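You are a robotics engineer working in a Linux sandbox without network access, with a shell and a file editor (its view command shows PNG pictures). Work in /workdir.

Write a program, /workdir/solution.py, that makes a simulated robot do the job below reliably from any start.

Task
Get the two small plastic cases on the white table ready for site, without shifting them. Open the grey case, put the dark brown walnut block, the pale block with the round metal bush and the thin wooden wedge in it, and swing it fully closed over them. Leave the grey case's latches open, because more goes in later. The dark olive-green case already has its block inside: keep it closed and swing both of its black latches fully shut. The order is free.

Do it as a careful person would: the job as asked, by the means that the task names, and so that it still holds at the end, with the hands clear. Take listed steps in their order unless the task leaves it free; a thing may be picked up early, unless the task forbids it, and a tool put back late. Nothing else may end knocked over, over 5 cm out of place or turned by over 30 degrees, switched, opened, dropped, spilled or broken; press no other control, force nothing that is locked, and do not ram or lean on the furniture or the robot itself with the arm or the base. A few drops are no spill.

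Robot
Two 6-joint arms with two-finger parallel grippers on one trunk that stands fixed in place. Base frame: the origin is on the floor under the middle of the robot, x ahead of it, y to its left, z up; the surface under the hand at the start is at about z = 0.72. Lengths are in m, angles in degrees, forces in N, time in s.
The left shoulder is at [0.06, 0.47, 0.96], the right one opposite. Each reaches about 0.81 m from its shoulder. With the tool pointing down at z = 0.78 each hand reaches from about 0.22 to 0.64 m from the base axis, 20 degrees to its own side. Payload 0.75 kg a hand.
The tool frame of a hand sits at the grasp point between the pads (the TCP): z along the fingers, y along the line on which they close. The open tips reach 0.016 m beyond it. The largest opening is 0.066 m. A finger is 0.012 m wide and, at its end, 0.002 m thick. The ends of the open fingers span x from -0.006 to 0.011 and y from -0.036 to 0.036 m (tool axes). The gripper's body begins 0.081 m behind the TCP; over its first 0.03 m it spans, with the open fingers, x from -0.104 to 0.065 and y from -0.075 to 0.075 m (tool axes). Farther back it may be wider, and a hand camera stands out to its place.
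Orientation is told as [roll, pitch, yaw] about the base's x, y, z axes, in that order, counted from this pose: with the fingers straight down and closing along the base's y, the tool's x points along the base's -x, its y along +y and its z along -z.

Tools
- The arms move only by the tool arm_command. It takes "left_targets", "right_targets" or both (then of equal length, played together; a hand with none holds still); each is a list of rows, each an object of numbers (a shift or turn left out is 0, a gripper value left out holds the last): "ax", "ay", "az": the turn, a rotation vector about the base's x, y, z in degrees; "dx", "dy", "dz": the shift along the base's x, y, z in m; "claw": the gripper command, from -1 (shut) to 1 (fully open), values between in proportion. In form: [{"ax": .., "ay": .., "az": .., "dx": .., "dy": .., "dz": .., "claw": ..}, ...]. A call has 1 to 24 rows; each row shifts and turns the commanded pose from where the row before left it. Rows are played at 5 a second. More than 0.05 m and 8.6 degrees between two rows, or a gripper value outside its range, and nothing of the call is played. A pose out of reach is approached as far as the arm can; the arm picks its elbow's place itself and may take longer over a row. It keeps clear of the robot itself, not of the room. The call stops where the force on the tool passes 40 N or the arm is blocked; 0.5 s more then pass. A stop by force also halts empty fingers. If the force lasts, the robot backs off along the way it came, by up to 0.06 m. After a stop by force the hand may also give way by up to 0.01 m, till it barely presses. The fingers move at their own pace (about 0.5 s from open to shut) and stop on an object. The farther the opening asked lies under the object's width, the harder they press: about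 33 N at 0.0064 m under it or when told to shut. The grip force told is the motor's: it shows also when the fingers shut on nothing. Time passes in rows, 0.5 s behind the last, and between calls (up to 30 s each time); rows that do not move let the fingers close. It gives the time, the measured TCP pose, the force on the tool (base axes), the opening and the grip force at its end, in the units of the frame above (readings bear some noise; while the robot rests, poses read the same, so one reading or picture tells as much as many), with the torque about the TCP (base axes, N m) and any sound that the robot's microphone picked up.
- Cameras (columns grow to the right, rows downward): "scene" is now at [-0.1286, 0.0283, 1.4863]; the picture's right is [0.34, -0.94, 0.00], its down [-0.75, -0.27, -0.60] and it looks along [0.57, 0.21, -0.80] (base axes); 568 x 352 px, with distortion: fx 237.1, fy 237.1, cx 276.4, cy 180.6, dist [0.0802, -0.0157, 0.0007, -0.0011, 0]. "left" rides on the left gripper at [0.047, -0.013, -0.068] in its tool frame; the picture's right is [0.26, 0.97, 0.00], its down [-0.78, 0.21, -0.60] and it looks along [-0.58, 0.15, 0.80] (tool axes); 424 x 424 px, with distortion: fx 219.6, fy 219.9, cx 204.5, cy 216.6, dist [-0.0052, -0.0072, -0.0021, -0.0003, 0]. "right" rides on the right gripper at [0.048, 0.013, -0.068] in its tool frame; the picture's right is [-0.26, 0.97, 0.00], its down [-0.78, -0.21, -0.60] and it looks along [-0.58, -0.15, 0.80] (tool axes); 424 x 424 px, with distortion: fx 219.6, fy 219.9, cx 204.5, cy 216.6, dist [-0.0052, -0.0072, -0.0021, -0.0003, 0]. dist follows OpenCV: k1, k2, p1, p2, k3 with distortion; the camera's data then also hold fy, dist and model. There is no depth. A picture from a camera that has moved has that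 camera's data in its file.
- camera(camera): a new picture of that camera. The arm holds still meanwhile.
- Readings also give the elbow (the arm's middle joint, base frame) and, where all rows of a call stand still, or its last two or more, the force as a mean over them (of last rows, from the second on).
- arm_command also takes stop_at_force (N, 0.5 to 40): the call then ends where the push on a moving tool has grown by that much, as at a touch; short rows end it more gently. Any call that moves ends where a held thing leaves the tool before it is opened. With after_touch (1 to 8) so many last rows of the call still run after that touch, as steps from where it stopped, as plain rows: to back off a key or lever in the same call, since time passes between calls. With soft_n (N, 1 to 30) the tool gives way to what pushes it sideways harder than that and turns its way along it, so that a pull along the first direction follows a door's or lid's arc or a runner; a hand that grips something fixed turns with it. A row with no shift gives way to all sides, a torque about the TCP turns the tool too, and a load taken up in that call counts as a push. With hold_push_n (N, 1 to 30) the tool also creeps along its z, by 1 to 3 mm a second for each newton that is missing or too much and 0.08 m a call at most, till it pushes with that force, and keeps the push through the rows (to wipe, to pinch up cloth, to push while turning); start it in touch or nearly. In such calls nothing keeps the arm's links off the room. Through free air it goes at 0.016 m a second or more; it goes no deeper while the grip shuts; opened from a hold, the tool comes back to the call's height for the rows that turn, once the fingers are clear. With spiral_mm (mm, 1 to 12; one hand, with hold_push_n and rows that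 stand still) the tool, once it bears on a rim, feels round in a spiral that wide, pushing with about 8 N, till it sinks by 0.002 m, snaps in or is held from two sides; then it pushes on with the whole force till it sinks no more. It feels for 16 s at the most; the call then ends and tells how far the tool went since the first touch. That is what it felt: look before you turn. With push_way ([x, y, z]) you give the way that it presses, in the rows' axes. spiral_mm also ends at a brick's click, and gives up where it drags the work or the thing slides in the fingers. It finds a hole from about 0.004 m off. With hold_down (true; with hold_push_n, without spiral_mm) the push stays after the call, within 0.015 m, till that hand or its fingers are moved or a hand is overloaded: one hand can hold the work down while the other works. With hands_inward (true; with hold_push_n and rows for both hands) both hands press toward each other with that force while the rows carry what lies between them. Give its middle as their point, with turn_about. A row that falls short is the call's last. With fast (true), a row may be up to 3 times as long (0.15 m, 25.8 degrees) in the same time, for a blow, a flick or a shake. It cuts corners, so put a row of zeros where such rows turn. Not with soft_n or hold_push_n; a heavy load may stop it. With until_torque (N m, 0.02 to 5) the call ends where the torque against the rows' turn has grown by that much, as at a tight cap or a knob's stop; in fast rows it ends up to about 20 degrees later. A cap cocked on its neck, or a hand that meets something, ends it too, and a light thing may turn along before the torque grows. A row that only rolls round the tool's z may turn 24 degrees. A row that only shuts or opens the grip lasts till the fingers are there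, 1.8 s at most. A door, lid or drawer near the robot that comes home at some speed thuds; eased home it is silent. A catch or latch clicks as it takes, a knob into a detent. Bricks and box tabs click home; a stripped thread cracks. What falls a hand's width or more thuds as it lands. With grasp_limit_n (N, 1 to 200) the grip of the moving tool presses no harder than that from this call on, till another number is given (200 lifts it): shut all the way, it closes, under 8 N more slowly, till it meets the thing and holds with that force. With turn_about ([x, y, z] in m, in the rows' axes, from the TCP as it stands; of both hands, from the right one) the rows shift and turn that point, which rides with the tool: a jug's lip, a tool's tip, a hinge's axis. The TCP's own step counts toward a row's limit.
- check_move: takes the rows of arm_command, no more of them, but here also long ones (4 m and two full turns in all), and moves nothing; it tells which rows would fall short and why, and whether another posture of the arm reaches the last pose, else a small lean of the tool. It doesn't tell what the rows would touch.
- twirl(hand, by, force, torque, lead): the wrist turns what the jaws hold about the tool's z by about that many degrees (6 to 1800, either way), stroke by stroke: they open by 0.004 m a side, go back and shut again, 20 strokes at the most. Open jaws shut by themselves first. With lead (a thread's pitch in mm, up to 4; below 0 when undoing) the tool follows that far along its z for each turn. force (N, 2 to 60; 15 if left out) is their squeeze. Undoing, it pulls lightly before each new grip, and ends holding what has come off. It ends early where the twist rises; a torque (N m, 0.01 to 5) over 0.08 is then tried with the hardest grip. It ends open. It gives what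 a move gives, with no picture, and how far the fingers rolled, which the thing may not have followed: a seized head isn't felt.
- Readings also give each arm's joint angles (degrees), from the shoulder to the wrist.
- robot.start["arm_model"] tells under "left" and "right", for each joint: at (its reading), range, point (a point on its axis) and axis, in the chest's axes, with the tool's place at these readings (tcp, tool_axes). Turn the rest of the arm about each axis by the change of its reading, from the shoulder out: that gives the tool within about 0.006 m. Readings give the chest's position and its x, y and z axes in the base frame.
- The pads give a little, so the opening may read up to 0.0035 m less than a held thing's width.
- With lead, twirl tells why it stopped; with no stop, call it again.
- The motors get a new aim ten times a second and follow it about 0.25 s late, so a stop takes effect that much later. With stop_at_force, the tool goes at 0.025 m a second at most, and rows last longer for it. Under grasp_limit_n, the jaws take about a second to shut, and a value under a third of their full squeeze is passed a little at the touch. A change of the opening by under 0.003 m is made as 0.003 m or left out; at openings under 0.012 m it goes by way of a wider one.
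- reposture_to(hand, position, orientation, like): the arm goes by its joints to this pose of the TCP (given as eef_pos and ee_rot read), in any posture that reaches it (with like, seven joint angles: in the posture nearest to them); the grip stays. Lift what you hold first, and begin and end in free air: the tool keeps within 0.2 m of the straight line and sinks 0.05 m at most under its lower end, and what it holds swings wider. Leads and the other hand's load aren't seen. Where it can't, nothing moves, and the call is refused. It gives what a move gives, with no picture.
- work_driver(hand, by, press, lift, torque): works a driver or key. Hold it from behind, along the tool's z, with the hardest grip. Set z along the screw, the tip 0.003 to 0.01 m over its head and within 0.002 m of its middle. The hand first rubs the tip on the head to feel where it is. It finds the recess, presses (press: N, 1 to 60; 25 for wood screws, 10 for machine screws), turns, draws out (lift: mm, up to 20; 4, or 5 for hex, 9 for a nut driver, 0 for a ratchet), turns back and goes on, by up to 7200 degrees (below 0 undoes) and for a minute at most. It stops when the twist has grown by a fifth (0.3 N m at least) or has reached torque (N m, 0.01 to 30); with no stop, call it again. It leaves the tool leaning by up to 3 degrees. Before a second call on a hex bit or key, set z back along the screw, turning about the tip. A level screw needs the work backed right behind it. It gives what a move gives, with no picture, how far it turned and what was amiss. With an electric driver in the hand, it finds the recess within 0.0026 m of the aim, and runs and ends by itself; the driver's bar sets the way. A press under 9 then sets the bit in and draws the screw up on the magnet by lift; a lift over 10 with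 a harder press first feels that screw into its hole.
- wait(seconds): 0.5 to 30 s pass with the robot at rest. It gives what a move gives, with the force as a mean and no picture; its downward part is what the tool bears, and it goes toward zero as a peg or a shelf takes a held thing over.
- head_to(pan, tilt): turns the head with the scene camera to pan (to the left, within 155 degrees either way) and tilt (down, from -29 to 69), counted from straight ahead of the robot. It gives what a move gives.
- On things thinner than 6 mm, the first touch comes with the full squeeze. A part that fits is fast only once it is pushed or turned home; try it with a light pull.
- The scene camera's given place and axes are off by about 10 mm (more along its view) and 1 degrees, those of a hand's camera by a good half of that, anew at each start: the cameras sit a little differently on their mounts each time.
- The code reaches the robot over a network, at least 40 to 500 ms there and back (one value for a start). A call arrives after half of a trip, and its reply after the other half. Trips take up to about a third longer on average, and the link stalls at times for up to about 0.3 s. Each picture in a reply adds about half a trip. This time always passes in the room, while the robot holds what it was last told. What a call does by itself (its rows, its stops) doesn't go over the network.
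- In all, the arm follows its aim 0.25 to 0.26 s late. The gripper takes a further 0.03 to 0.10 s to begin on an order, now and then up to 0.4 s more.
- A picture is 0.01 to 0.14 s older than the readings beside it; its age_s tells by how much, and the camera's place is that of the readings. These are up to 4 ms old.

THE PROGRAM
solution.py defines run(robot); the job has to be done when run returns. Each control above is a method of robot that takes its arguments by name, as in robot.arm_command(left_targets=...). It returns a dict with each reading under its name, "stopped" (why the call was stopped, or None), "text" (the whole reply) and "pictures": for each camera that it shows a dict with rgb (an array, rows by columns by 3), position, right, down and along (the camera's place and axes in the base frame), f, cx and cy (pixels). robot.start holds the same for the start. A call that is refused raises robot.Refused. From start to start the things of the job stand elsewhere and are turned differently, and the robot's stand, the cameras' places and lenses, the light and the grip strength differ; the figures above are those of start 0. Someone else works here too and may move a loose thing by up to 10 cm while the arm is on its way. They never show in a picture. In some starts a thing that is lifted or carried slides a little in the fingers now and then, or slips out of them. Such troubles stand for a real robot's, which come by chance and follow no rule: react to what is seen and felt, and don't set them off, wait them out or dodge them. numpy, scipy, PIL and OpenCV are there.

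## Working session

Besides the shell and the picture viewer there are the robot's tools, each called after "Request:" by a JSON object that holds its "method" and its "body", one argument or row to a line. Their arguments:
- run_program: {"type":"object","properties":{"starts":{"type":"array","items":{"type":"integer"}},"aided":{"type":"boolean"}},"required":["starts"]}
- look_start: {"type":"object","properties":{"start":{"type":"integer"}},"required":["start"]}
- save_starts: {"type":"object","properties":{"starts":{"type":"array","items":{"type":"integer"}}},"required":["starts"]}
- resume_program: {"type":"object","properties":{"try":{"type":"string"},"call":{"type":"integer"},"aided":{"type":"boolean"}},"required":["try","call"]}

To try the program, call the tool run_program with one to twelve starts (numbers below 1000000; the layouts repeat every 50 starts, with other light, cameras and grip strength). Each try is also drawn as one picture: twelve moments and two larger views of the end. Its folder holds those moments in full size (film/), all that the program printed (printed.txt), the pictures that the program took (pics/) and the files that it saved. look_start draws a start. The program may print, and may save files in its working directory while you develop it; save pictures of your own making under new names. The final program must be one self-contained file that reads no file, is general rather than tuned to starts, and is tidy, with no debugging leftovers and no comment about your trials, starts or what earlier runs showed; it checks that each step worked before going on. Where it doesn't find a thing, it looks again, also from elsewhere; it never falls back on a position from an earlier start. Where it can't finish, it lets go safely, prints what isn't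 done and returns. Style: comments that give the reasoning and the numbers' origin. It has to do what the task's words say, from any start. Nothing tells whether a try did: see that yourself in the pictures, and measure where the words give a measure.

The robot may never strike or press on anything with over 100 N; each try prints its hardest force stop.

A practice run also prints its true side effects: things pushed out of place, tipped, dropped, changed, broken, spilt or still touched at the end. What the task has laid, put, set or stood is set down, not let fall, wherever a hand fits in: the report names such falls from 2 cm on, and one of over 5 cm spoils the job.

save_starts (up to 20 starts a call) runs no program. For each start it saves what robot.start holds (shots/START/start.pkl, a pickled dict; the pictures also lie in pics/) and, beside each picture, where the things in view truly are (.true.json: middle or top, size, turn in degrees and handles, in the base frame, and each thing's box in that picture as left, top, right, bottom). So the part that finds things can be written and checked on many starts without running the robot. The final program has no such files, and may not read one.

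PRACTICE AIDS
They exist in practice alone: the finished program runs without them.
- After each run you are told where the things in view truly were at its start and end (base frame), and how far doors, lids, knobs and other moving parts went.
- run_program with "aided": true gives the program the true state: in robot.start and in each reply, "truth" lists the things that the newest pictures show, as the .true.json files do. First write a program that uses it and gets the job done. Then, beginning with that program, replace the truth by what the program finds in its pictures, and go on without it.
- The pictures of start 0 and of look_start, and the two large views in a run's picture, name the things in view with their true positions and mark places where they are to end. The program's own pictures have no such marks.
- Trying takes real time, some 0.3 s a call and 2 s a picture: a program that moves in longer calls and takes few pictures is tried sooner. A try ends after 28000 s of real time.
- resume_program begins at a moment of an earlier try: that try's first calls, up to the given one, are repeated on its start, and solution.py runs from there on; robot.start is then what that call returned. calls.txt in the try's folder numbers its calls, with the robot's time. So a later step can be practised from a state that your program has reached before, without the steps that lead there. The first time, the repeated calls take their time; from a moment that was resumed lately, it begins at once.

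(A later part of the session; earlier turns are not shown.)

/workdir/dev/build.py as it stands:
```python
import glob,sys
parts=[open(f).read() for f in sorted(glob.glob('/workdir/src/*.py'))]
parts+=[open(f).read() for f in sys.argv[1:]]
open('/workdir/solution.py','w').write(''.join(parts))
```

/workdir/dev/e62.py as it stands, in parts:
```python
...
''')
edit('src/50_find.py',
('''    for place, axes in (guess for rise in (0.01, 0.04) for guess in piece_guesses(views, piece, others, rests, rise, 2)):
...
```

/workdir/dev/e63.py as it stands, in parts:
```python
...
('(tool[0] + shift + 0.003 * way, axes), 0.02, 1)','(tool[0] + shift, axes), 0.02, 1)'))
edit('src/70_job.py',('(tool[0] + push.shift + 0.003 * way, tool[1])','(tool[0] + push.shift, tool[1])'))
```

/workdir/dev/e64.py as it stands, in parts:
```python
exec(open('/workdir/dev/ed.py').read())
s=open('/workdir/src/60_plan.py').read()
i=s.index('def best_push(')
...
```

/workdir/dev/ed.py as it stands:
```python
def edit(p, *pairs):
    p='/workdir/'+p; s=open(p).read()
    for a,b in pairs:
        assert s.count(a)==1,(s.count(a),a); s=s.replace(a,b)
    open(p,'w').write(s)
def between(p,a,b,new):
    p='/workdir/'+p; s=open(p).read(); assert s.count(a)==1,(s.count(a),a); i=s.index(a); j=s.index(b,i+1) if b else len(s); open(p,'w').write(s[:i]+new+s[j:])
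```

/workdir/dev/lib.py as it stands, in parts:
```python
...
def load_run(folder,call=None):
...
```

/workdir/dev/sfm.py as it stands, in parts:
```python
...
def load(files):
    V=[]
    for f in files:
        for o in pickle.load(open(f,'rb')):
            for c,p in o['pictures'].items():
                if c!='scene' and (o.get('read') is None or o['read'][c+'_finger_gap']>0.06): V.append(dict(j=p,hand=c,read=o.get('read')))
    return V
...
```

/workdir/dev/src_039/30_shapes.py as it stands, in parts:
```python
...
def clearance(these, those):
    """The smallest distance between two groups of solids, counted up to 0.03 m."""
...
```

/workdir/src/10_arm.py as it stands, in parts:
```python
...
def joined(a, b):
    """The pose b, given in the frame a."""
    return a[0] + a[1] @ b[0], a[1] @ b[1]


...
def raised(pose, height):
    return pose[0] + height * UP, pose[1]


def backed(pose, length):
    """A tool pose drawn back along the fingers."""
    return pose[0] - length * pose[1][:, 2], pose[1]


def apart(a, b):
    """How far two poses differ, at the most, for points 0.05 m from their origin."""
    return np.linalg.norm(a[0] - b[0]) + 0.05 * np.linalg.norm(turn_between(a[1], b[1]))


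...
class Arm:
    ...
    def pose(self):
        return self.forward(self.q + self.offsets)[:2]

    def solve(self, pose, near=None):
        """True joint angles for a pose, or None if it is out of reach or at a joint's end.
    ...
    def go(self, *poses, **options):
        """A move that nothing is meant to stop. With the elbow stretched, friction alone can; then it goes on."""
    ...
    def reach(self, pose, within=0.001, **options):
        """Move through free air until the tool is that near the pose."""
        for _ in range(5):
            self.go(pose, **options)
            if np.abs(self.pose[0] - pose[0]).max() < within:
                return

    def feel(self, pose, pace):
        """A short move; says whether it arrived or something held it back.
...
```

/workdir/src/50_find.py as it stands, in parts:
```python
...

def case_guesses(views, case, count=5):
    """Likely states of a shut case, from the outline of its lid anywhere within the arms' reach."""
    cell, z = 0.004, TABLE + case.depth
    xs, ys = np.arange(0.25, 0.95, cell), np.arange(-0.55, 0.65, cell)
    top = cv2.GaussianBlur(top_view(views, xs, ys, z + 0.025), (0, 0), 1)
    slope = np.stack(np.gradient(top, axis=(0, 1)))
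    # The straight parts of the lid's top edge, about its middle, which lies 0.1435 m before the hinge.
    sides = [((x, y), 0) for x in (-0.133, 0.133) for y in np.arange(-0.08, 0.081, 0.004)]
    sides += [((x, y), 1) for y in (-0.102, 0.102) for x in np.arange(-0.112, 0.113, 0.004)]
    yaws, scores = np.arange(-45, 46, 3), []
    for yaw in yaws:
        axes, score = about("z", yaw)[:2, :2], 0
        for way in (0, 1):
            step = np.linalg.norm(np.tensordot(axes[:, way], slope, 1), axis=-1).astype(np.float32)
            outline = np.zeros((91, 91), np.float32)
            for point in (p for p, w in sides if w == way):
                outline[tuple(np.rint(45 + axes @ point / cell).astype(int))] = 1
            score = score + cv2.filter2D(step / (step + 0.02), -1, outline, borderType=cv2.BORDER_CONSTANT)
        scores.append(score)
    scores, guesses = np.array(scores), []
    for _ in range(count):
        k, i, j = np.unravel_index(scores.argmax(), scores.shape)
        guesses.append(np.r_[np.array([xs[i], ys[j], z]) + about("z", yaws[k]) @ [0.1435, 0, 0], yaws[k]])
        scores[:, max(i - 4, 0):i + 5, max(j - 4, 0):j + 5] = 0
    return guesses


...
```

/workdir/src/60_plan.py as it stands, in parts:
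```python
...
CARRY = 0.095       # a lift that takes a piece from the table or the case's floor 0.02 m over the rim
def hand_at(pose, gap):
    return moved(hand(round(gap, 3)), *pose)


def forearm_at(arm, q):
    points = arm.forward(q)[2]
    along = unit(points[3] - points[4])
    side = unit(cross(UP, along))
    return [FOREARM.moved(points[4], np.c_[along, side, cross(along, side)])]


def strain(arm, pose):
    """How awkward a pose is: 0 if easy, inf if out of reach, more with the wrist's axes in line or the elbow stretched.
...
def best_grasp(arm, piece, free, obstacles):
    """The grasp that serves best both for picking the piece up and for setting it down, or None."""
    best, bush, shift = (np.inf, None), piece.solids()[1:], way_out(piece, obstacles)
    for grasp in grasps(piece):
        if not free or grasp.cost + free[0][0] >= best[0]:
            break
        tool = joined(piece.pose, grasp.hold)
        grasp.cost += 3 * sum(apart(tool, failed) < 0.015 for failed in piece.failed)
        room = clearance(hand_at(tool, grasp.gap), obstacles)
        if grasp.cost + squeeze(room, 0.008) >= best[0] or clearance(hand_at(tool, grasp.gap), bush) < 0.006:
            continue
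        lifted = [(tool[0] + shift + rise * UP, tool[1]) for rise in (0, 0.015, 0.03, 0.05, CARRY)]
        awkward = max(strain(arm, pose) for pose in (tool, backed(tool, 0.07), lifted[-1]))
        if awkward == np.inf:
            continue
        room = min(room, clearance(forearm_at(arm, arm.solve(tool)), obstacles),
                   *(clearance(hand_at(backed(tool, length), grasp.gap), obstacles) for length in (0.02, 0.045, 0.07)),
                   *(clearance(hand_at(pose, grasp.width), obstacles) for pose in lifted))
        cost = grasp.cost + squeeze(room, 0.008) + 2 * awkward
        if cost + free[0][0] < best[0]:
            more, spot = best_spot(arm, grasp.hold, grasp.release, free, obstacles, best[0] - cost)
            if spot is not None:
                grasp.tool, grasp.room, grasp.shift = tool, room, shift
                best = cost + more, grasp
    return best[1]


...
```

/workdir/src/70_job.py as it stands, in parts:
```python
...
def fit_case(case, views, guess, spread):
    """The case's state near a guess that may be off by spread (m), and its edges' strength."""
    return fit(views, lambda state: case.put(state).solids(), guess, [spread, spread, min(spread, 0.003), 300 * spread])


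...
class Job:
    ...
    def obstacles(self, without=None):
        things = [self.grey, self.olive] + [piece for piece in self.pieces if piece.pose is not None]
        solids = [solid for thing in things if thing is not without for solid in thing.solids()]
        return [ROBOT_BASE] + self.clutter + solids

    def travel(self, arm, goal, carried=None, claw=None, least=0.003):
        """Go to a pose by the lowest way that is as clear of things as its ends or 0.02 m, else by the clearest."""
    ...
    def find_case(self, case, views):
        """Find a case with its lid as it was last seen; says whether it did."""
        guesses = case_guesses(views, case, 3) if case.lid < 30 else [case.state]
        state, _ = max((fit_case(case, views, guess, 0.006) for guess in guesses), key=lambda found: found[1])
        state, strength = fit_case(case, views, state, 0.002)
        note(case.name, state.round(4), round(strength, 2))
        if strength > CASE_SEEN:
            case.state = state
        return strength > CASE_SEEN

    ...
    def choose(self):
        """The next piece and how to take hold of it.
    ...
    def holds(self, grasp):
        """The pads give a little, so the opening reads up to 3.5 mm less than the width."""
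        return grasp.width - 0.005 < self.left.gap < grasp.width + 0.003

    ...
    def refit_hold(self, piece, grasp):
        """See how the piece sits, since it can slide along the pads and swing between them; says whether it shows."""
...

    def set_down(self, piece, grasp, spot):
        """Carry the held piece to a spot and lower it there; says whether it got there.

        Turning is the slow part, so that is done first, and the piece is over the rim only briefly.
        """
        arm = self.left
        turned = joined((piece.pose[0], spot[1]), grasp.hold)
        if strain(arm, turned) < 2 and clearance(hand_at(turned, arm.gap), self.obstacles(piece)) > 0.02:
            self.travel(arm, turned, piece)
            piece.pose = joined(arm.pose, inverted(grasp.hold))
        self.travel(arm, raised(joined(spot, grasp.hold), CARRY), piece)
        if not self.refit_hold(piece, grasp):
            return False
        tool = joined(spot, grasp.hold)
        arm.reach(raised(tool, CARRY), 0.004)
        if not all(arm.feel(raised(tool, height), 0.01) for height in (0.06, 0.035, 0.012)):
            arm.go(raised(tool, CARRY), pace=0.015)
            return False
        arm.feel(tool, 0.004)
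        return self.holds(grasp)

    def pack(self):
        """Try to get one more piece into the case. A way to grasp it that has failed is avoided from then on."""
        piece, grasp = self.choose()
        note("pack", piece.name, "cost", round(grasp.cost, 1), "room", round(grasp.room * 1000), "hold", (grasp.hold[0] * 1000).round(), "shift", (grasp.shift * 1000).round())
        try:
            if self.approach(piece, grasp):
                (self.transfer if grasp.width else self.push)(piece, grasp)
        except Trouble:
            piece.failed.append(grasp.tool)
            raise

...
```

Request:
{"method": "run_program", "body": {
  "starts": [107,108,109,110,111],
  "aided": true
}}

```text
start 107: the program ran to its end; ended at 602 s after 297 calls; force stops 0; side effects: jig case lid was changed; rough block was dropped, not set down; bushed block was dropped, not set down; rough walnut block was let fall 9 cm into its place; bushed block was let fall 5 cm into its place; picture: runs/046_start107/film.png
truly, at the start (base frame, m): rough walnut block middle [0.486, 0.345, 0.74], turned -95.0 degrees; bushed block middle [0.353, 0.266, 0.74], turned 3.0 degrees; left latch middle [0.424, -0.07, 0.804], turned to 70.0 degrees (shut 0.0, open 70.0); right latch middle [0.424, -0.211, 0.804], turned to 70.0 degrees (shut 0.0, open 70.0); oak wedge middle [0.35, 0.04, 0.729], turned 90.0 degrees; right latch middle [0.414, 0.083, 0.765], turned to 70.0 degrees (shut 0.0, open 70.0); left latch middle [0.413, 0.224, 0.765], turned to 70.0 degrees (shut 0.0, open 70.0); brass bush middle [0.353, 0.266, 0.765], slid to 0.0 (shut 0.0, open 0.016); pull jig case lid middle [0.587, 0.155, 0.815], turned to -0.0 degrees (shut 0.0, open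 105.0); shop rag middle [0.518, 0.101, 0.721], its own corners [[0.664, -0.01, 0.721], [0.622, 0.245, 0.721], [0.382, 0.21, 0.721], [0.423, -0.046, 0.721]], 100% lying open; pull jig case middle [0.569, 0.155, 0.757], turned -90.0 degrees; hinge jig case lid middle [0.598, -0.14, 0.854], turned to -0.0 degrees (shut 0.0, open 105.0); nut driver middle [0.385, 0.529, 0.853], turned 90.0 degrees; hinge jig case middle [0.579, -0.14, 0.776], turned -90.0 degrees; battery pack middle [0.762, 0.21, 0.758], turned 90.0 degrees
truly, at the end (base frame, m): rough walnut block middle [0.505, 0.343, 0.74], turned -126.0 degrees; pull jig case inside top [0.59, 0.155, 0.726], turned -89.0 degrees; bushed block middle [0.517, 0.182, 0.767], turned -166.0 degrees; left latch middle [0.424, -0.07, 0.804], turned to 70.0 degrees (shut 0.0, open 70.0); right latch middle [0.424, -0.211, 0.804], turned to 70.0 degrees (shut 0.0, open 70.0); oak wedge middle [0.58, 0.123, 0.727], turned 0.0 degrees; nut driver middle [0.385, 0.529, 0.853], turned 90.0 degrees; left latch middle [0.414, 0.221, 0.766], turned to 69.2 degrees (shut 0.0, open 70.0); hinge jig case lid middle [0.598, -0.14, 0.854], turned to -0.0 degrees (shut 0.0, open 105.0); brass bush middle [0.541, 0.182, 0.767], slid to 0.0 (shut 0.0, open 0.016); right latch middle [0.417, 0.081, 0.766], turned to 69.1 degrees (shut 0.0, open 70.0); tool tote middle [0.449, 0.661, 0.888], turned 90.0 degrees; hinge jig case middle [0.579, -0.14, 0.776], turned -90.0 degrees; screwdriver middle [0.503, 0.662, 0.74], turned 90.0 degrees
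truly, parts that move: left latch turns from 0 (shut) to 70 (open) degrees: 70 at the start, 70 to 70 on the way, 70 at the end; right latch turns from 0 (shut) to 70 (open) degrees: 70 at the start, 70 to 70 on the way, 70 at the end; right latch turns from 0 (shut) to 70 (open) degrees: 70 at the start, 70 to 70 on the way, 70 at the end; left latch turns from 0 (shut) to 70 (open) degrees: 70 at the start, 70 to 70 on the way, 70 at the end; brass bush slides from 0 (shut) to 16 (open) mm: 0 at the start, 0 to 0 on the way, 0 at the end; pull jig case lid turns from 0 (shut) to 105 (open) degrees: -0 at the start, -0 to 84.8 on the way, 84.8 at the end; hinge jig case lid turns from 0 (shut) to 105 (open) degrees: -0 at the start, -0 to -0 on the way, -0 at the end; right latch turns from 0 (shut) to 70 (open) degrees: 70 at the start, 70 to 70 on the way, 70 at the end
A step failed: the left arm was stopped: the held thing left the tool.
A step failed: the left arm was stopped: the held thing left the tool.
A step failed: the left arm was stopped: the held thing left the tool.
A step failed: the left hand can't get to [0.532 0.379 0.819].
A step failed: the left hand can't get to [0.525 0.369 0.821].
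A step failed: the left hand can't get to [0.518 0.358 0.814].
['the walnut block is not in the grey case', 'the grey case is not closed', 'a latch of the olive case is not shut', 'a latch of the olive case is not shut']
cpu 122

start 108: the program ran to its end; ended at 618 s after 313 calls; force stops 0; side effects: jig case lid was changed; picture: runs/046_start108/film.png
truly, at the start (base frame, m): rough walnut block middle [0.42, 0.353, 0.74], turned 180.0 degrees; bushed block middle [0.305, 0.25, 0.741], turned 90.0 degrees; left latch middle [0.374, -0.02, 0.804], turned to 70.0 degrees (shut 0.0, open 70.0); right latch middle [0.374, -0.161, 0.804], turned to 70.0 degrees (shut 0.0, open 70.0); oak wedge middle [0.301, -0.003, 0.729], turned 97.0 degrees; hinge jig case lid middle [0.548, -0.09, 0.854], turned to -0.0 degrees (shut 0.0, open 105.0); hinge jig case middle [0.529, -0.09, 0.776], turned -90.0 degrees; right latch middle [0.365, 0.133, 0.765], turned to 70.0 degrees (shut 0.0, open 70.0); brass bush middle [0.304, 0.25, 0.765], slid to 0.0 (shut 0.0, open 0.016); left latch middle [0.364, 0.274, 0.765], turned to 70.0 degrees (shut 0.0, open 70.0); pull jig case lid middle [0.537, 0.205, 0.815], turned to -0.0 degrees (shut 0.0, open 105.0); shop rag middle [0.468, 0.151, 0.721], its own corners [[0.614, 0.04, 0.721], [0.572, 0.295, 0.721], [0.332, 0.26, 0.721], [0.373, 0.004, 0.721]], 100% lying open; pull jig case middle [0.519, 0.205, 0.757], turned -90.0 degrees
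truly, at the end (base frame, m): rough walnut block middle [0.58, 0.236, 0.756], turned -179.0 degrees; pull jig case inside top [0.541, 0.202, 0.726], turned -90.0 degrees; bushed block middle [0.462, 0.213, 0.765], turned 151.0 degrees; left latch middle [0.377, -0.022, 0.804], turned to 70.0 degrees (shut 0.0, open 70.0); right latch middle [0.377, -0.163, 0.804], turned to 70.0 degrees (shut 0.0, open 70.0); oak wedge middle [0.573, 0.147, 0.735], turned -174.0 degrees; nut driver middle [0.335, 0.579, 0.853], turned 90.0 degrees; left latch middle [0.365, 0.273, 0.766], turned to 70.0 degrees (shut 0.0, open 70.0); right latch middle [0.365, 0.132, 0.766], turned to 70.0 degrees (shut 0.0, open 70.0); hinge jig case lid middle [0.55, -0.092, 0.854], turned to -0.0 degrees (shut 0.0, open 105.0); pull jig case middle [0.52, 0.202, 0.758], turned -90.0 degrees; shop rag middle [0.468, 0.151, 0.721], its own corners [[0.613, 0.04, 0.721], [0.572, 0.295, 0.721], [0.332, 0.26, 0.721], [0.373, 0.004, 0.721]], 100% lying open; tool tote middle [0.399, 0.711, 0.888], turned 90.0 degrees; hinge jig case middle [0.532, -0.092, 0.776], turned -90.0 degrees; pull jig case lid middle [0.699, 0.202, 0.94], turned to 87.7 degrees (shut 0.0, open 105.0)
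truly, parts that move: left latch turns from 0 (shut) to 70 (open) degrees: 70 at the start, 70 to 70 on the way, 70 at the end; right latch turns from 0 (shut) to 70 (open) degrees: 70 at the start, 70 to 70 on the way, 70 at the end; hinge jig case lid turns from 0 (shut) to 105 (open) degrees: -0 at the start, -0 to -0 on the way, -0 at the end; right latch turns from 0 (shut) to 70 (open) degrees: 70 at the start, 70 to 70 on the way, 70 at the end; brass bush slides from 0 (shut) to 16 (open) mm: 0 at the start, 0 to 0 on the way, 0 at the end; left latch turns from 0 (shut) to 70 (open) degrees: 70 at the start, 70 to 70 on the way, 70 at the end; pull jig case lid turns from 0 (shut) to 105 (open) degrees: -0 at the start, -0 to 87.7 on the way, 87.7 at the end; right latch turns from 0 (shut) to 70 (open) degrees: 70 at the start, 70 to 70 on the way, 70 at the end
A step failed: the left arm was stopped: the held thing left the tool.
A step failed: the left arm was stopped: the held thing left the tool.
A step failed: the left arm was stopped: the held thing left the tool.
['the grey case is not closed', 'a latch of the olive case is not shut', 'a latch of the olive case is not shut']
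cpu 100

start 109: the program ran to its end; ended at 679 s after 317 calls; force stops 0; side effects: bushed block on the floor; jig case lid was changed; rough block was dropped, not set down; wedge was dropped, not set down; rough walnut block was let fall 10 cm into its place; oak wedge was let fall 7 cm into its place; picture: runs/046_start109/film.png
truly, at the start (base frame, m): rough walnut block middle [0.421, 0.381, 0.74], turned -167.0 degrees; bushed block middle [0.301, 0.272, 0.74], turned -86.0 degrees; left latch middle [0.374, -0.02, 0.804], turned to 70.0 degrees (shut 0.0, open 70.0); right latch middle [0.374, -0.161, 0.804], turned to 70.0 degrees (shut 0.0, open 70.0); oak wedge middle [0.308, 0.123, 0.729], turned 100.0 degrees; right latch middle [0.364, 0.133, 0.765], turned to 70.0 degrees (shut 0.0, open 70.0); brass bush middle [0.301, 0.272, 0.765], slid to 0.0 (shut 0.0, open 0.016); left latch middle [0.363, 0.274, 0.765], turned to 70.0 degrees (shut 0.0, open 70.0); hinge jig case lid middle [0.548, -0.09, 0.854], turned to -0.0 degrees (shut 0.0, open 105.0); pull jig case lid middle [0.537, 0.205, 0.815], turned to -0.0 degrees (shut 0.0, open 105.0); shop rag middle [0.468, 0.151, 0.721], its own corners [[0.614, 0.04, 0.721], [0.572, 0.295, 0.721], [0.333, 0.26, 0.721], [0.373, 0.004, 0.721]], 100% lying open; pull jig case middle [0.519, 0.205, 0.757], turned -90.0 degrees; hinge jig case middle [0.529, -0.09, 0.776], turned -90.0 degrees; nut driver middle [0.335, 0.579, 0.853], turned 90.0 degrees
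truly, at the end (base frame, m): rough walnut block middle [0.489, 0.379, 0.75], turned 7.0 degrees; pull jig case inside top [0.54, 0.205, 0.727], turned -89.0 degrees; bushed block middle [0.098, 0.397, 0.03], turned 169.0 degrees; left latch middle [0.374, -0.02, 0.804], turned to 70.0 degrees (shut 0.0, open 70.0); right latch middle [0.374, -0.161, 0.804], turned to 70.0 degrees (shut 0.0, open 70.0); oak wedge middle [0.536, 0.174, 0.736], turned 2.0 degrees; nut driver middle [0.335, 0.579, 0.853], turned 90.0 degrees; left latch middle [0.364, 0.273, 0.767], turned to 69.9 degrees (shut 0.0, open 70.0); right latch middle [0.366, 0.132, 0.767], turned to 69.8 degrees (shut 0.0, open 70.0); hinge jig case lid middle [0.548, -0.09, 0.854], turned to -0.0 degrees (shut 0.0, open 105.0); pull jig case middle [0.519, 0.205, 0.758], turned -89.0 degrees; shop rag middle [0.468, 0.151, 0.721], its own corners [[0.614, 0.04, 0.721], [0.572, 0.295, 0.721], [0.332, 0.26, 0.721], [0.373, 0.004, 0.721]], 100% lying open; pull jig case lid middle [0.689, 0.207, 0.94], turned to 83.4 degrees (shut 0.0, open 105.0); tool tote middle [0.399, 0.711, 0.888], turned 90.0 degrees; hinge jig case middle [0.529, -0.09, 0.776], turned -90.0 degrees; screwdriver middle [0.421, 0.712, 0.74], turned 90.0 degrees
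truly, parts that move: left latch turns from 0 (shut) to 70 (open) degrees: 70 at the start, 70 to 70 on the way, 70 at the end; right latch turns from 0 (shut) to 70 (open) degrees: 70 at the start, 70 to 70 on the way, 70 at the end; right latch turns from 0 (shut) to 70 (open) degrees: 70 at the start, 70 to 70 on the way, 70 at the end; brass bush slides from 0 (shut) to 16 (open) mm: 0 at the start, 0 to 0 on the way, -0 at the end; left latch turns from 0 (shut) to 70 (open) degrees: 70 at the start, 70 to 70 on the way, 70 at the end; hinge jig case lid turns from 0 (shut) to 105 (open) degrees: -0 at the start, -0 to -0 on the way, -0 at the end; pull jig case lid turns from 0 (shut) to 105 (open) degrees: -0 at the start, -0 to 83.4 on the way, 83.4 at the end; right latch turns from 0 (shut) to 70 (open) degrees: 70 at the start, 70 to 70 on the way, 70 at the end
A step failed: the left arm was stopped: the held thing left the tool.
A step failed: the left arm was stopped: stopped in row 16 (left hand): the held thing left the tool; the commanded pose is now the measured one.
A step failed: the left arm was stopped: the held thing left the tool.
A step failed: the bushed block is nowhere to be seen.
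A step failed: the bushed block is nowhere to be seen.
A step failed: the left arm was stopped: the held thing left the tool.
['the bushed block is not in the grey case', 'the walnut block is not in the grey case', 'the grey case is not closed', 'a latch of the olive case is not shut', 'a latch of the olive case is not shut']
cpu 141

start 110: the program ran to its end; ended at 630 s after 323 calls; force stops 0; side effects: jig case lid was changed; rough block was dropped, not set down; rough walnut block was let fall 6 cm into its place; picture: runs/046_start110/film.png
truly, at the start (base frame, m): rough walnut block middle [0.404, 0.403, 0.74], turned 0.0 degrees; bushed block middle [0.301, 0.29, 0.741], turned -69.0 degrees; left latch middle [0.374, 0.03, 0.804], turned to 70.0 degrees (shut 0.0, open 70.0); right latch middle [0.374, -0.111, 0.804], turned to 70.0 degrees (shut 0.0, open 70.0); oak wedge middle [0.305, 0.144, 0.729], turned 93.0 degrees; hinge jig case lid middle [0.548, -0.04, 0.854], turned to -0.0 degrees (shut 0.0, open 105.0); pull jig case lid middle [0.537, 0.255, 0.815], turned to -0.0 degrees (shut 0.0, open 105.0); left latch middle [0.363, 0.324, 0.765], turned to 70.0 degrees (shut 0.0, open 70.0); brass bush middle [0.3, 0.29, 0.765], slid to 0.0 (shut 0.0, open 0.016); hinge jig case middle [0.529, -0.04, 0.776], turned -90.0 degrees; nut driver middle [0.335, 0.629, 0.853], turned 90.0 degrees; right latch middle [0.364, 0.183, 0.765], turned to 70.0 degrees (shut 0.0, open 70.0); pull jig case middle [0.519, 0.255, 0.757], turned -90.0 degrees; shop rag middle [0.468, 0.201, 0.721], its own corners [[0.614, 0.09, 0.721], [0.572, 0.345, 0.721], [0.332, 0.31, 0.721], [0.373, 0.054, 0.721]], 100% lying open; battery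 pack middle [0.712, 0.31, 0.758], turned 90.0 degrees; plywood strip middle [0.583, 0.643, 0.765], turned 95.0 degrees
truly, at the end (base frame, m): rough walnut block middle [0.582, 0.267, 0.746], turned 0.0 degrees; pull jig case inside top [0.539, 0.245, 0.726], turned -91.0 degrees; bushed block middle [0.461, 0.271, 0.765], turned -180.0 degrees; left latch middle [0.374, 0.03, 0.804], turned to 70.0 degrees (shut 0.0, open 70.0); right latch middle [0.374, -0.111, 0.804], turned to 70.0 degrees (shut 0.0, open 70.0); oak wedge middle [0.534, 0.213, 0.735], turned -2.0 degrees; left latch middle [0.365, 0.317, 0.766], turned to 70.0 degrees (shut 0.0, open 70.0); nut driver middle [0.335, 0.629, 0.853], turned 90.0 degrees; right latch middle [0.363, 0.176, 0.766], turned to 70.0 degrees (shut 0.0, open 70.0); pull jig case middle [0.519, 0.245, 0.757], turned -91.0 degrees; shop rag middle [0.468, 0.201, 0.721], its own corners [[0.614, 0.09, 0.721], [0.572, 0.345, 0.721], [0.332, 0.31, 0.721], [0.373, 0.054, 0.721]], 100% lying open; hinge jig case lid middle [0.548, -0.04, 0.854], turned to -0.0 degrees (shut 0.0, open 105.0); pull jig case lid middle [0.699, 0.243, 0.94], turned to 88.0 degrees (shut 0.0, open 105.0)
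truly, parts that move: left latch turns from 0 (shut) to 70 (open) degrees: 70 at the start, 70 to 70 on the way, 70 at the end; right latch turns from 0 (shut) to 70 (open) degrees: 70 at the start, 70 to 70 on the way, 70 at the end; hinge jig case lid turns from 0 (shut) to 105 (open) degrees: -0 at the start, -0 to -0 on the way, -0 at the end; pull jig case lid turns from 0 (shut) to 105 (open) degrees: -0 at the start, -0 to 88 on the way, 88 at the end; left latch turns from 0 (shut) to 70 (open) degrees: 70 at the start, 70 to 70 on the way, 70 at the end; brass bush slides from 0 (shut) to 16 (open) mm: 0 at the start, 0 to 0 on the way, 0 at the end; right latch turns from 0 (shut) to 70 (open) degrees: 70 at the start, 70 to 70 on the way, 70 at the end; right latch turns from 0 (shut) to 70 (open) degrees: 70 at the start, 70 to 70 on the way, 70 at the end
A step failed: the left arm was stopped: the held thing left the tool.
A step failed: the left arm was stopped: the held thing left the tool.
A step failed: the left arm was stopped: the held thing left the tool.
A step failed: the walnut block has not gone where it was pushed.
['the grey case is not closed', 'a latch of the olive case is not shut', 'a latch of the olive case is not shut']
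cpu 109

start 111: the program ran to its end; ended at 758 s after 349 calls; force stops 1, the hardest at 46 N; side effects: bushed block on the floor; jig case lid was changed; wedge was dropped, not set down; oak wedge was let fall 6 cm into its place; picture: runs/046_start111/film.png
truly, at the start (base frame, m): rough walnut block middle [0.388, 0.403, 0.74], turned 32.0 degrees; bushed block middle [0.301, 0.197, 0.741], turned -119.0 degrees; left latch middle [0.374, -0.02, 0.804], turned to 70.0 degrees (shut 0.0, open 70.0); right latch middle [0.374, -0.161, 0.804], turned to 70.0 degrees (shut 0.0, open 70.0); oak wedge middle [0.3, 0.09, 0.729], turned 90.0 degrees; hinge jig case lid middle [0.548, -0.09, 0.854], turned to -0.0 degrees (shut 0.0, open 105.0); brass bush middle [0.301, 0.197, 0.765], slid to 0.0 (shut 0.0, open 0.016); right latch middle [0.364, 0.133, 0.765], turned to 70.0 degrees (shut 0.0, open 70.0); left latch middle [0.363, 0.274, 0.765], turned to 70.0 degrees (shut 0.0, open 70.0); pull jig case lid middle [0.537, 0.205, 0.815], turned to -0.0 degrees (shut 0.0, open 105.0); hinge jig case middle [0.529, -0.09, 0.776], turned -90.0 degrees; shop rag middle [0.468, 0.151, 0.721], its own corners [[0.614, 0.04, 0.721], [0.572, 0.295, 0.721], [0.332, 0.26, 0.721], [0.373, 0.004, 0.721]], 100% lying open; pull jig case middle [0.519, 0.205, 0.757], turned -90.0 degrees; nut driver middle [0.335, 0.579, 0.853], turned 90.0 degrees
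truly, at the end (base frame, m): rough walnut block middle [0.582, 0.233, 0.746], turned 180.0 degrees; pull jig case inside top [0.54, 0.204, 0.727], turned -90.0 degrees; bushed block middle [0.091, 0.268, 0.03], turned -101.0 degrees; left latch middle [0.374, -0.02, 0.804], turned to 70.0 degrees (shut 0.0, open 70.0); right latch middle [0.374, -0.161, 0.804], turned to 70.0 degrees (shut 0.0, open 70.0); oak wedge middle [0.538, 0.173, 0.736], turned -1.0 degrees; nut driver middle [0.335, 0.579, 0.853], turned 90.0 degrees; left latch middle [0.365, 0.274, 0.767], turned to 69.9 degrees (shut 0.0, open 70.0); right latch middle [0.366, 0.133, 0.767], turned to 69.8 degrees (shut 0.0, open 70.0); pull jig case middle [0.52, 0.204, 0.758], turned -90.0 degrees; hinge jig case lid middle [0.548, -0.09, 0.854], turned to -0.0 degrees (shut 0.0, open 105.0); shop rag middle [0.468, 0.151, 0.721], its own corners [[0.614, 0.04, 0.721], [0.572, 0.295, 0.721], [0.332, 0.26, 0.721], [0.373, 0.004, 0.721]], 100% lying open; tool tote middle [0.399, 0.711, 0.888], turned 90.0 degrees; pull jig case lid middle [0.69, 0.205, 0.94], turned to 83.5 degrees (shut 0.0, open 105.0); screwdriver middle [0.421, 0.712, 0.74], turned 90.0 degrees
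truly, parts that move: left latch turns from 0 (shut) to 70 (open) degrees: 70 at the start, 70 to 70 on the way, 70 at the end; right latch turns from 0 (shut) to 70 (open) degrees: 70 at the start, 70 to 70 on the way, 70 at the end; hinge jig case lid turns from 0 (shut) to 105 (open) degrees: -0 at the start, -0 to -0 on the way, -0 at the end; brass bush slides from 0 (shut) to 16 (open) mm: 0 at the start, 0 to 0 on the way, 0 at the end; right latch turns from 0 (shut) to 70 (open) degrees: 70 at the start, 70 to 70 on the way, 70 at the end; left latch turns from 0 (shut) to 70 (open) degrees: 70 at the start, 70 to 70 on the way, 70 at the end; pull jig case lid turns from 0 (shut) to 105 (open) degrees: -0 at the start, -0 to 83.5 on the way, 83.5 at the end; right latch turns from 0 (shut) to 70 (open) degrees: 70 at the start, 70 to 70 on the way, 70 at the end
A step failed: the left arm was stopped: the held thing left the tool.
A step failed: the left arm was stopped: the held thing left the tool.
A step failed: the bushed block is nowhere to be seen.
A step failed: the bushed block is nowhere to be seen.
A step failed: the left arm was stopped: stopped in row 4 (left hand): the force on the tool passed its limit at 46 N (the readings are from after the stop); the commanded pose is now the measured one.
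A step failed: the bushed block is nowhere to be seen.
['the bushed block is not in the grey case', 'the grey case is not closed', 'a latch of the olive case is not shut', 'a latch of the olive case is not shut']
cpu 168
```

```bash
cd /workdir && python3 dev/digest.py 046 | cut -c1-220
```

```text
== 046_start107
   cal 0.92 0.63 0.61 w0.74 e5 b0.46 e5 w0.56 e6 rf 3/0.60 lid 82.0/0.52 
   c55 wedge c0 r18 s0 n0.53 e7 n0.48 e7 h0.54 e7 
   DROP wedge 1.38 [0.417 0.07 0.831] TRUE oak wedge [413 19 723] 23.0 172 
   !! c76 TROUBLE the left arm was stopped: the held thing left the tool lid 83.1/0.70 0.50 w0.73 e5 b0.46 e5 w0.55 e10 
   c99 wedge c1 r5 s8 n0.50 e10 n0.52 e9 h0.52 e11 h0.61 e12 s0.67 e9 
   c126 bushed c0 r9 s16 n0.43 e6 n0.42 e6 h0.40 e6 
   DROP bushed block 1.78 [0.488 0.205 0.837] TRUE bushelock [525 180 767] -162.0 90 | brassbush 0.0 
   !! c147 TROUBLE the left arm was stopped: the held thing left the tool lid 87.1/0.69 0.47 w0.74 e6 b0.47 e7 
   c175 bushed c0 r18 s0 n0.41 e7 n0.40 e7 h0.31 e6 h0.36 e6 feel[-2.4, 2.3, -4.3] s0.43 e6 
   c202 walnut c2 r8 s0 n0.68 e5 n0.69 e5 h0.49 e5 
   DROP walnut block 1.54 [0.472 0.333 0.84 ] TRUE roughlock [505 343 740] -126.0 0 
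   !! c218 TROUBLE the left arm was stopped: the held thing left the tool lid 85.6/0.68 0.49 w0.69 e6 
   c242 walnut c2 r6 s0 
   !! c242 TROUBLE the left hand can't get to [0.532 0.379 0.819] lid 86.9/0.69 0.49 w0.70 e6 
   c266 walnut c2 r14 s0 
   !! c266 TROUBLE the left hand can't get to [0.525 0.369 0.821] lid 86.8/0.68 0.47 w0.70 e6 
   c294 walnut c3 r10 s0 
   !! c294 TROUBLE the left hand can't get to [0.518 0.358 0.814]
== 046_start108
   cal 0.93 0.63 0.62 w0.69 e6 b0.43 e5 w0.48 e4 rf 1/0.58 lid 82.1/0.52 
   c55 wedge c1 r5 s0 n0.47 e5 n0.48 e5 h0.54 e4 
   !! c73 HEARD thud 
   DROP wedge 1.4 [0.379 0.062 0.861] TRUE oak wedge [386 60 731] -179.0 0 
   !! c75 TROUBLE the left arm was stopped: the held thing left the tool lid 82.1/0.75 0.51 w0.70 e5 b0.43 e5 w0.54 e4 
   c99 wedge c2 r2 s0 n0.55 e5 n0.52 e4 feel[-0.8, -3.5, 5.0] h0.51 e4 SLID[-0.7, -4.3, 0.8, -0.4] h0.58 e5 s0.63 e6 
   c125 bushed c3 r10 s8 n0.44 e6 n0.39 e6 h0.40 e4 
   DROP bushed block 1.75 [0.452 0.235 0.846] TRUE bushelock [535 192 765] -35.0 180 | brassbush 0.0 
   !! c145 TROUBLE the left arm was stopped: the held thing left the tool lid 82.9/0.73 0.52 w0.67 e5 b0.61 e6 
   c171 bushed c0 r16 s24 n0.60 e5 n0.61 e5 h0.58 e5 h0.63 e6 feel[-0.6, 0.5, 4.4] s0.71 e5 
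   c198 walnut c2 r7 s45 n0.59 e6 
   !! c217 push [377.1 359.5 739. ] yaw 2.2 tilt 0.0 0.58 wanted [374. 369. 736.] TRUE roughlock [380 357 740] -178.0 0 
   c217 walnut c2 r9 s0 n0.69 e5 n0.72 e5 h0.59 e5 
   DROP walnut block 1.65 [0.487 0.283 0.845] TRUE roughlock [522 265 756] 165.0 90 
   !! c238 TROUBLE the left arm was stopped: the held thing left the tool lid 86.0/0.70 0.52 w0.58 e6 
   c264 walnut c4 r3 s45 n0.57 e6 
   !! c284 push [562.3 255.8 753.1] yaw 167.6 tilt 90.0 0.5 wanted [562. 254. 753.] TRUE roughlock [564 252 756] 168.0 90 
   c284 walnut c2 r6 s0 n0.50 e5 n0.53 e6 h0.56 e6 h0.57 e6 feel[-2.9, 1.9, -4.3] s0.48 e6
== 046_start109
   cal 0.92 0.63 0.62 w0.70 e3 b0.44 e2 w0.54 e3 rf 3/0.56 lid 82.0/0.53 
   c57 wedge c5 r6 s45 n0.52 e3 
   !! c76 push [279.4 163.7 728.2] yaw 105.2 tilt 0.0 0.54 wanted [285. 164. 728.] TRUE oak wedge [280 161 729] 105.0 0 
   c76 wedge c0 r8 s0 n0.44 e4 n0.45 e2 h0.52 e3 
   DROP wedge 1.37 [0.35 0.168 0.829] TRUE oak wedge [256 173 729] -172.0 0 
   !! c98 TROUBLE the left arm was stopped: the held thing left the tool lid 82.9/0.74 0.51 w0.70 e3 b0.45 e3 w0.64 e2 
   c122 wedge c0 r10 s0 n0.55 e1 n0.52 e1 h0.55 e2 SLID[2.0, -0.8, 4.7, 2.3] 
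   !! c141 STOPPED stopped in row 16 (left hand): the held thing left the tool; the commanded pose is now the measured one 
   !! c141 EXTRA {'stopped in row 16 (left hand)': 'the held thing left the tool; the commanded pose is now the measured one'} [] 
   !! c141 TROUBLE the left arm was stopped: stopped in row 16 (left hand): the held thing left the tool; the commanded pose is now the measured one lid 81.7/0.73 0.50 w0.70 e3 b0.43 e3 w0.61 e3 
   c167 wedge c0 r15 s0 n0.59 e4 n0.57 e4 h0.57 e4 h0.58 e4 s0.61 e4 
   c191 bushed c4 r10 s0 n0.39 e3 n0.35 e3 h0.39 e2 
   !! c209 HEARD thud 
   !! c210 HEARD thud 
   DROP bushed block 1.48 [0.388 0.258 0.875] TRUE bushelock [ 98 397 30] 169.0 90 
   !! c211 TROUBLE the left arm was stopped: the held thing left the tool lid 83.6/0.70 0.52 w0.69 e3 b0.20 e? 
   !! c236 TROUBLE the bushed block is nowhere to be seen lid 83.7/0.73 0.52 w0.70 e3 b0.23 e? 
   !! c263 TROUBLE the bushed block is nowhere to be seen lid 83.7/0.72 0.52 w0.69 e3 b0.25 e? 
   c291 walnut c0 r9 s0 n0.69 e5 n0.70 e4 h0.72 e4 
   DROP walnut block 1.43 [0.492 0.324 0.854] TRUE roughlock [489 379 750] 7.0 90 
   !! c314 TROUBLE the left arm was stopped: the held thing left the tool
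== 046_start110
   cal 0.95 0.57 0.62 w0.75 e6 b0.44 e4 w0.52 e3 rf 4/0.57 lid 82.2/0.54 
   c56 wedge c0 r13 s0 n0.47 e4 n0.51 e4 h0.55 e4 
   DROP wedge 1.44 [0.391 0.18 0.837] TRUE oak wedge [414 176 804] 0.0 0 
   !! c72 TROUBLE the left arm was stopped: the held thing left the tool lid 82.4/0.82 0.52 w0.76 e5 b0.47 e4 w0.70 e4 
   c99 wedge c1 r6 s0 n0.72 e3 n0.70 e3 h0.63 e4 h0.64 e5 s0.62 e4 
   c129 bushed c4 r10 s0 n0.44 e4 n0.42 e4 h0.41 e2 
   DROP bushed block 1.72 [0.424 0.281 0.876] TRUE bushelock [549 266 767] -3.0 147 | brassbush 0.0 
   !! c149 TROUBLE the left arm was stopped: the held thing left the tool lid 87.5/0.79 0.54 w0.76 e5 b0.52 e5 
   c175 bushed c1 r19 s16 n0.55 e4 n0.54 e4 h0.55 e3 h0.58 e4 s0.73 e4 
   c205 walnut c7 r9 s0 n0.67 e3 n0.74 e4 h0.62 e2 
   DROP walnut block 1.86 [0.522 0.297 0.845] TRUE roughlock [574 296 746] 0.0 0 
   !! c227 TROUBLE the left arm was stopped: the held thing left the tool lid 88.5/0.78 0.55 w0.57 e5 
   c254 walnut c5 r0 s20 n0.56 e3 
   !! c269 push [581.8 278.5 743.5] yaw 0.4 tilt 0.0 0.44 wanted [585. 281. 744.] TRUE roughlock [580 276 746] 0.0 0 
   !! c269 TROUBLE the walnut block has not gone where it was pushed lid 89.6/0.75 0.55 w0.59 e6 
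   c296 walnut c1 r6 s0 n0.55 e4 n0.64 e4 h0.62 e4 h0.60 e4 feel[-0.8, 0.4, 4.4] s0.60 e4
== 046_start111
   cal 0.93 0.65 0.21 cal 0.94 0.66 0.63 w0.72 e3 b0.45 e3 w0.50 e2 rf 3/0.53 lid 82.5/0.51 
   c91 wedge c0 r17 s0 n0.45 e2 n0.45 e3 h0.46 e3 
   DROP wedge 1.82 [0.492 0.163 0.835] TRUE oak wedge [507 165 736] 0.0 1 
   !! c112 TROUBLE the left arm was stopped: the held thing left the tool lid 81.9/0.71 0.49 w0.72 e3 b0.43 e2 w0.60 e3 
   c136 wedge c0 r7 s0 n0.62 e2 n0.57 e2 h0.57 e2 h0.54 e2 s0.62 e3 
   c164 bushed c1 r9 s0 n0.41 e3 n0.37 e3 h0.35 e2 
   !! c181 HEARD thud 
   DROP bushed block 1.36 [0.344 0.208 0.851] TRUE bushelock [ 91 268 30] -101.0 90 
   !! c183 TROUBLE the left arm was stopped: the held thing left the tool lid 82.8/0.70 0.49 w0.73 e3 b0.24 e? 
   !! c210 TROUBLE the bushed block is nowhere to be seen lid 82.9/0.68 0.49 w0.72 e3 b0.21 e? 
   !! c236 TROUBLE the bushed block is nowhere to be seen lid 83.8/0.71 0.50 w0.73 e3 b0.26 e? 
   c263 walnut c0 r21 s0 n0.70 e3 n0.71 e3 h0.62 e3 
   DROP walnut block 1.63 [0.51 0.291 0.837] TRUE roughlock [515 292 811] 1.0 9 
   !! c292 STOPPED stopped in row 4 (left hand): the force on the tool passed its limit at 46 N (the readings are from after the stop); the commanded pose is now 
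   !! c292 EXTRA {'stopped in row 4 (left hand)': 'the force on the tool passed its limit at 46 N (the readings are from after the stop); the commanded pose is n 
   !! c292 TROUBLE the left arm was stopped: stopped in row 4 (left hand): the force on the tool passed its limit at 46 N (the readings are from after the stop); lid 83.8/0.65 0.48 w0.72 e3 b0.24 e? 
   c321 walnut c0 r19 s0 n0.69 e3 n0.70 e3 h0.56 e2 h0.57 e3 s0.51 e4 
   !! c346 TROUBLE the bushed block is nowhere to be seen
```

```bash
cd /workdir && head -8 runs/046_start111/notes.txt | cut -c1-200; grep -B1 -A12 "DROP walnut" runs/046_start111/notes.txt | cut -c1-170; grep mark runs/046_start110/notes.txt | grep -o "c[0-9]*\]\|pull c \[[^]]*\]" | tr '\n' ' '; cd dev; cat > t64.py <<'EOF'
from t62 import *
job,V=load_run('046_start107',242); p,g=job.choose(); arm=job.left
goal=backed(joined(p.pose,g.hold),0.07); q=arm.solve(goal); print(goal[0],q)
for k,o in enumerate(job.obstacles()):
    a,b=clearance(hand_at(goal,0.066),[o]),clearance(forearm_at(arm,q),[o])
    if min(a,b)<0.01: print(k,a,b,o.bounds.round(3).tolist())
start,states,raw=pickle.load(open('/workdir/runs/046_start111/log.pkl','rb'))
job,V=load_run('046_start111',min(states))
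views=[v for k,v in V.items() if not isinstance(k,int) or k<=36]
print(job.olive.state)
for g in case_guesses(views,job.olive,8): print(g.round(3),fit_case(job.olive,views,g,0.006))
EOF
python3 t64.py
```

```text
[40 c35] calibration 0.93 [0.0008 0.0007]
[40 c35] grey case [0.6808 0.2091 0.7913 0.763 ] 0.65
[40 c35] olive case [ 0.9227 -0.3323  0.8344  3.0362] 0.21
[99 c69] calibration 0.94 [0.0008 0.0007]
[99 c69] grey case [0.6805 0.209  0.7921 0.7357] 0.66
[99 c69] olive case [ 0.6926 -0.0885  0.8299  0.0847] 0.63
[99 c69] walnut block [385.7 404.3 740.3] yaw 32.3 tilt 0.0 0.72 TRUE roughlock [388 403 740] 32.0 0
[99 c69] bushed block [299.7 198.  739.1] yaw 61.6 tilt 0.0 0.45 TRUE bushelock [301 197 741] -119.0 1 | brassbush 0.0
[581 c274] in hand [0.8 1.8 0.3 0.2] 0.62 0.62 gap 0.0597 [385.9 403.1 831.5] yaw 32.2 tilt 0.5 TRUE roughlock [389 403 832] 32.0 1
[590 c279] DROP walnut block 1.63 [0.51  0.291 0.837] TRUE roughlock [515 292 811] 1.0 9
[596 c282]    feel [-1.1  2.   0.8] [ 1.4 -0.2  5.4]
[597 c283]    feel [-0.3  0.   0.1] [2.1 0.4 4.8]
[599 c284]    feel [-0.2 -1.3 -0.1] [ 0.8 -1.2  4.7]
[600 c285]    feel [0.7 0.  0.5] [ 2.  -0.2  4.8]
[602 c286]    feel [-0.9  0.5  0.5] [ 2.7 -0.6  5.7]
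[603 c287]    feel [ 0.2 -0.8  0. ] [ 2.6 -1.5  4.4]
[604 c288]    feel [-0.5  1.   2.2] [ 1.2 -0.7 12.3]
[606 c289]    feel [0.  1.5 3. ] [-12.2   3.5  21.5]
[608 c290]    feel [2.2 0.6 1.4] [-13.3   4.5  22.1]
[609 c291]    feel [1.6 0.1 1.3] [-14.2   5.7  25.9]
[610 c292] STOPPED stopped in row 4 (left hand): the force on the tool passed its limit at 46 N (the readings are from after the stop); the commanded pose is now the mea
[610 c292] EXTRA {'stopped in row 4 (left hand)': 'the force on the tool passed its limit at 46 N (the readings are from after the stop); the commanded pose is now the me
c35] pull c [519 255 757] c56] pull c [519 255 758] c73] pull c [519 255 758] c99] pull c [519 255 758] c129] pull c [519 255 758] c150] pull c [518 255 758] c175] pull c [518 255 758] c205] pull c [518 255 757] c228] pull c [519 255 758] c254] pull c [519 255 758] c270] pull c [519 246 758] c296] pull c [519 246 758] [0.53200736 0.37931777 0.81852628] [0.06806693 0.73563069 1.30601328 0.30842556 1.30066588 0.90877418]
1 0.01109811574909128 -0.006828863485636383 [[0.34, 0.48, 0.72], [0.66, 0.845, 1.06]]
[ 0.69259782 -0.08850292  0.8299305   0.08465266]
[ 0.882 -0.318  0.833  0.   ] (array([ 0.88093439, -0.31542205,  0.83270559, -1.88269345]), np.float64(0.16506917420985345))
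[ 0.937 -0.326  0.833 -3.   ] (array([ 0.93777361, -0.33018646,  0.83397976,  0.15196307]), np.float64(0.16839182534749975))
[ 0.918 -0.318  0.833  0.   ] (array([ 0.9221993 , -0.33200369,  0.83544033,  2.96138139]), np.float64(0.18434605899009524))
[ 0.694 -0.09   0.833  0.   ] (array([ 0.6925308 , -0.08826217,  0.82972984,  0.10315718]), np.float64(0.5387327599091601))
[0.589 0.45  0.833 3.   ] (array([0.59791732, 0.43983314, 0.82819184, 3.56260922]), np.float64(0.156305082978131))
[ 0.858 -0.318  0.833  0.   ] (array([ 0.85955412, -0.32736898,  0.83807664,  0.92442746]), np.float64(0.1658990975815857))
[ 0.549  0.43   0.833 -3.   ] (array([ 0.54579604,  0.42779316,  0.83405629, -1.88128404]), np.float64(0.1670513853016678))
[0.569 0.45  0.833 3.   ] (array([0.57114789, 0.43475251, 0.83466013, 1.17963126]), np.float64(0.14208766635443631))
```

```bash
cd /workdir && cat > dev/e65.py <<'EOF'
exec(open('/workdir/dev/ed.py').read())
edit('src/60_plan.py',
('''        awkward = max(strain(arm, pose) for pose in (tool, backed(tool, 0.07), lifted[-1]))
''','''        ends = tool, backed(tool, 0.07), lifted[-1]
        awkward = max(strain(arm, pose) for pose in ends)
'''),
('room = min(room, clearance(forearm_at(arm, arm.solve(tool)), obstacles),','room = min(room, *(clearance(forearm_at(arm, arm.solve(pose)), obstacles) - 0.002 for pose in ends),'))
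edit('src/70_job.py',('case_guesses(views, case, 3)','case_guesses(views, case)'))
edit('src/50_find.py',('def case_guesses(views, case, count=5):','def case_guesses(views, case, count=8):'))
between('src/70_job.py','    def set_down(self','    def pack(self','''    def set_down(self, piece, grasp, spot):
        """Carry the held piece to a spot and lower it there; says whether it got there.

        It would fall far from over the case, so the slow parts are done elsewhere: it is turned
        where it was lifted, and looked at again when it is down between the walls.
        """
        arm = self.left
        turned = joined((piece.pose[0], spot[1]), grasp.hold)
        if (apart(turned, arm.pose) > 0.02 and strain(arm, turned) < 2
                and clearance(hand_at(turned, arm.gap) + forearm_at(arm, arm.solve(turned)), self.obstacles(piece)) > 0.02):
            self.travel(arm, turned, piece)
            self.refit_hold(piece, grasp)
        over = raised(joined(spot, grasp.hold), CARRY)
        self.travel(arm, over, piece)
        if np.abs(arm.pose[0] - over[0])[:2].max() > 0.005:
            arm.reach(over, 0.004)
        if arm.feel(raised(over, 0.045 - CARRY), 0.015) and self.refit_hold(piece, grasp):
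            tool = joined(spot, grasp.hold)
            arm.go(raised(tool, 0.045), pace=0.01)
            if all(arm.feel(raised(tool, height), 0.01) for height in (0.028, 0.012)):
                arm.feel(tool, 0.004)
                return self.holds(grasp)
        return False

''')
EOF
python3 dev/e65.py; grep -n "def put_back" -A12 src/70_job.py
```

```text
493:    def put_back(self, piece, grasp, origin):
494-        """Lower a piece that is still held to where it came from or, failing that, to what is under it."""
495-        arm = self.left
496-        with contextlib.suppress(Trouble):
497-            arm.go(raised(arm.pose, max(joined(origin, grasp.hold)[0][2] + CARRY - arm.pose[0][2], 0)), pace=0.015)
498-            piece.pose = joined(arm.pose, inverted(grasp.hold))
499-            self.travel(arm, raised(joined(origin, grasp.hold), CARRY), piece)
500-        while self.holds(grasp) and arm.feel(raised(arm.pose, -0.012), 0.006):
501-            pass
502-
503-    # ------------------------------------------------------------ the whole
504-
505-    def persist(self, arm, next_step, failures):
```

```bash
cd /workdir && python3 dev/build.py dev/spy.py
```

```text
(no output)
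```

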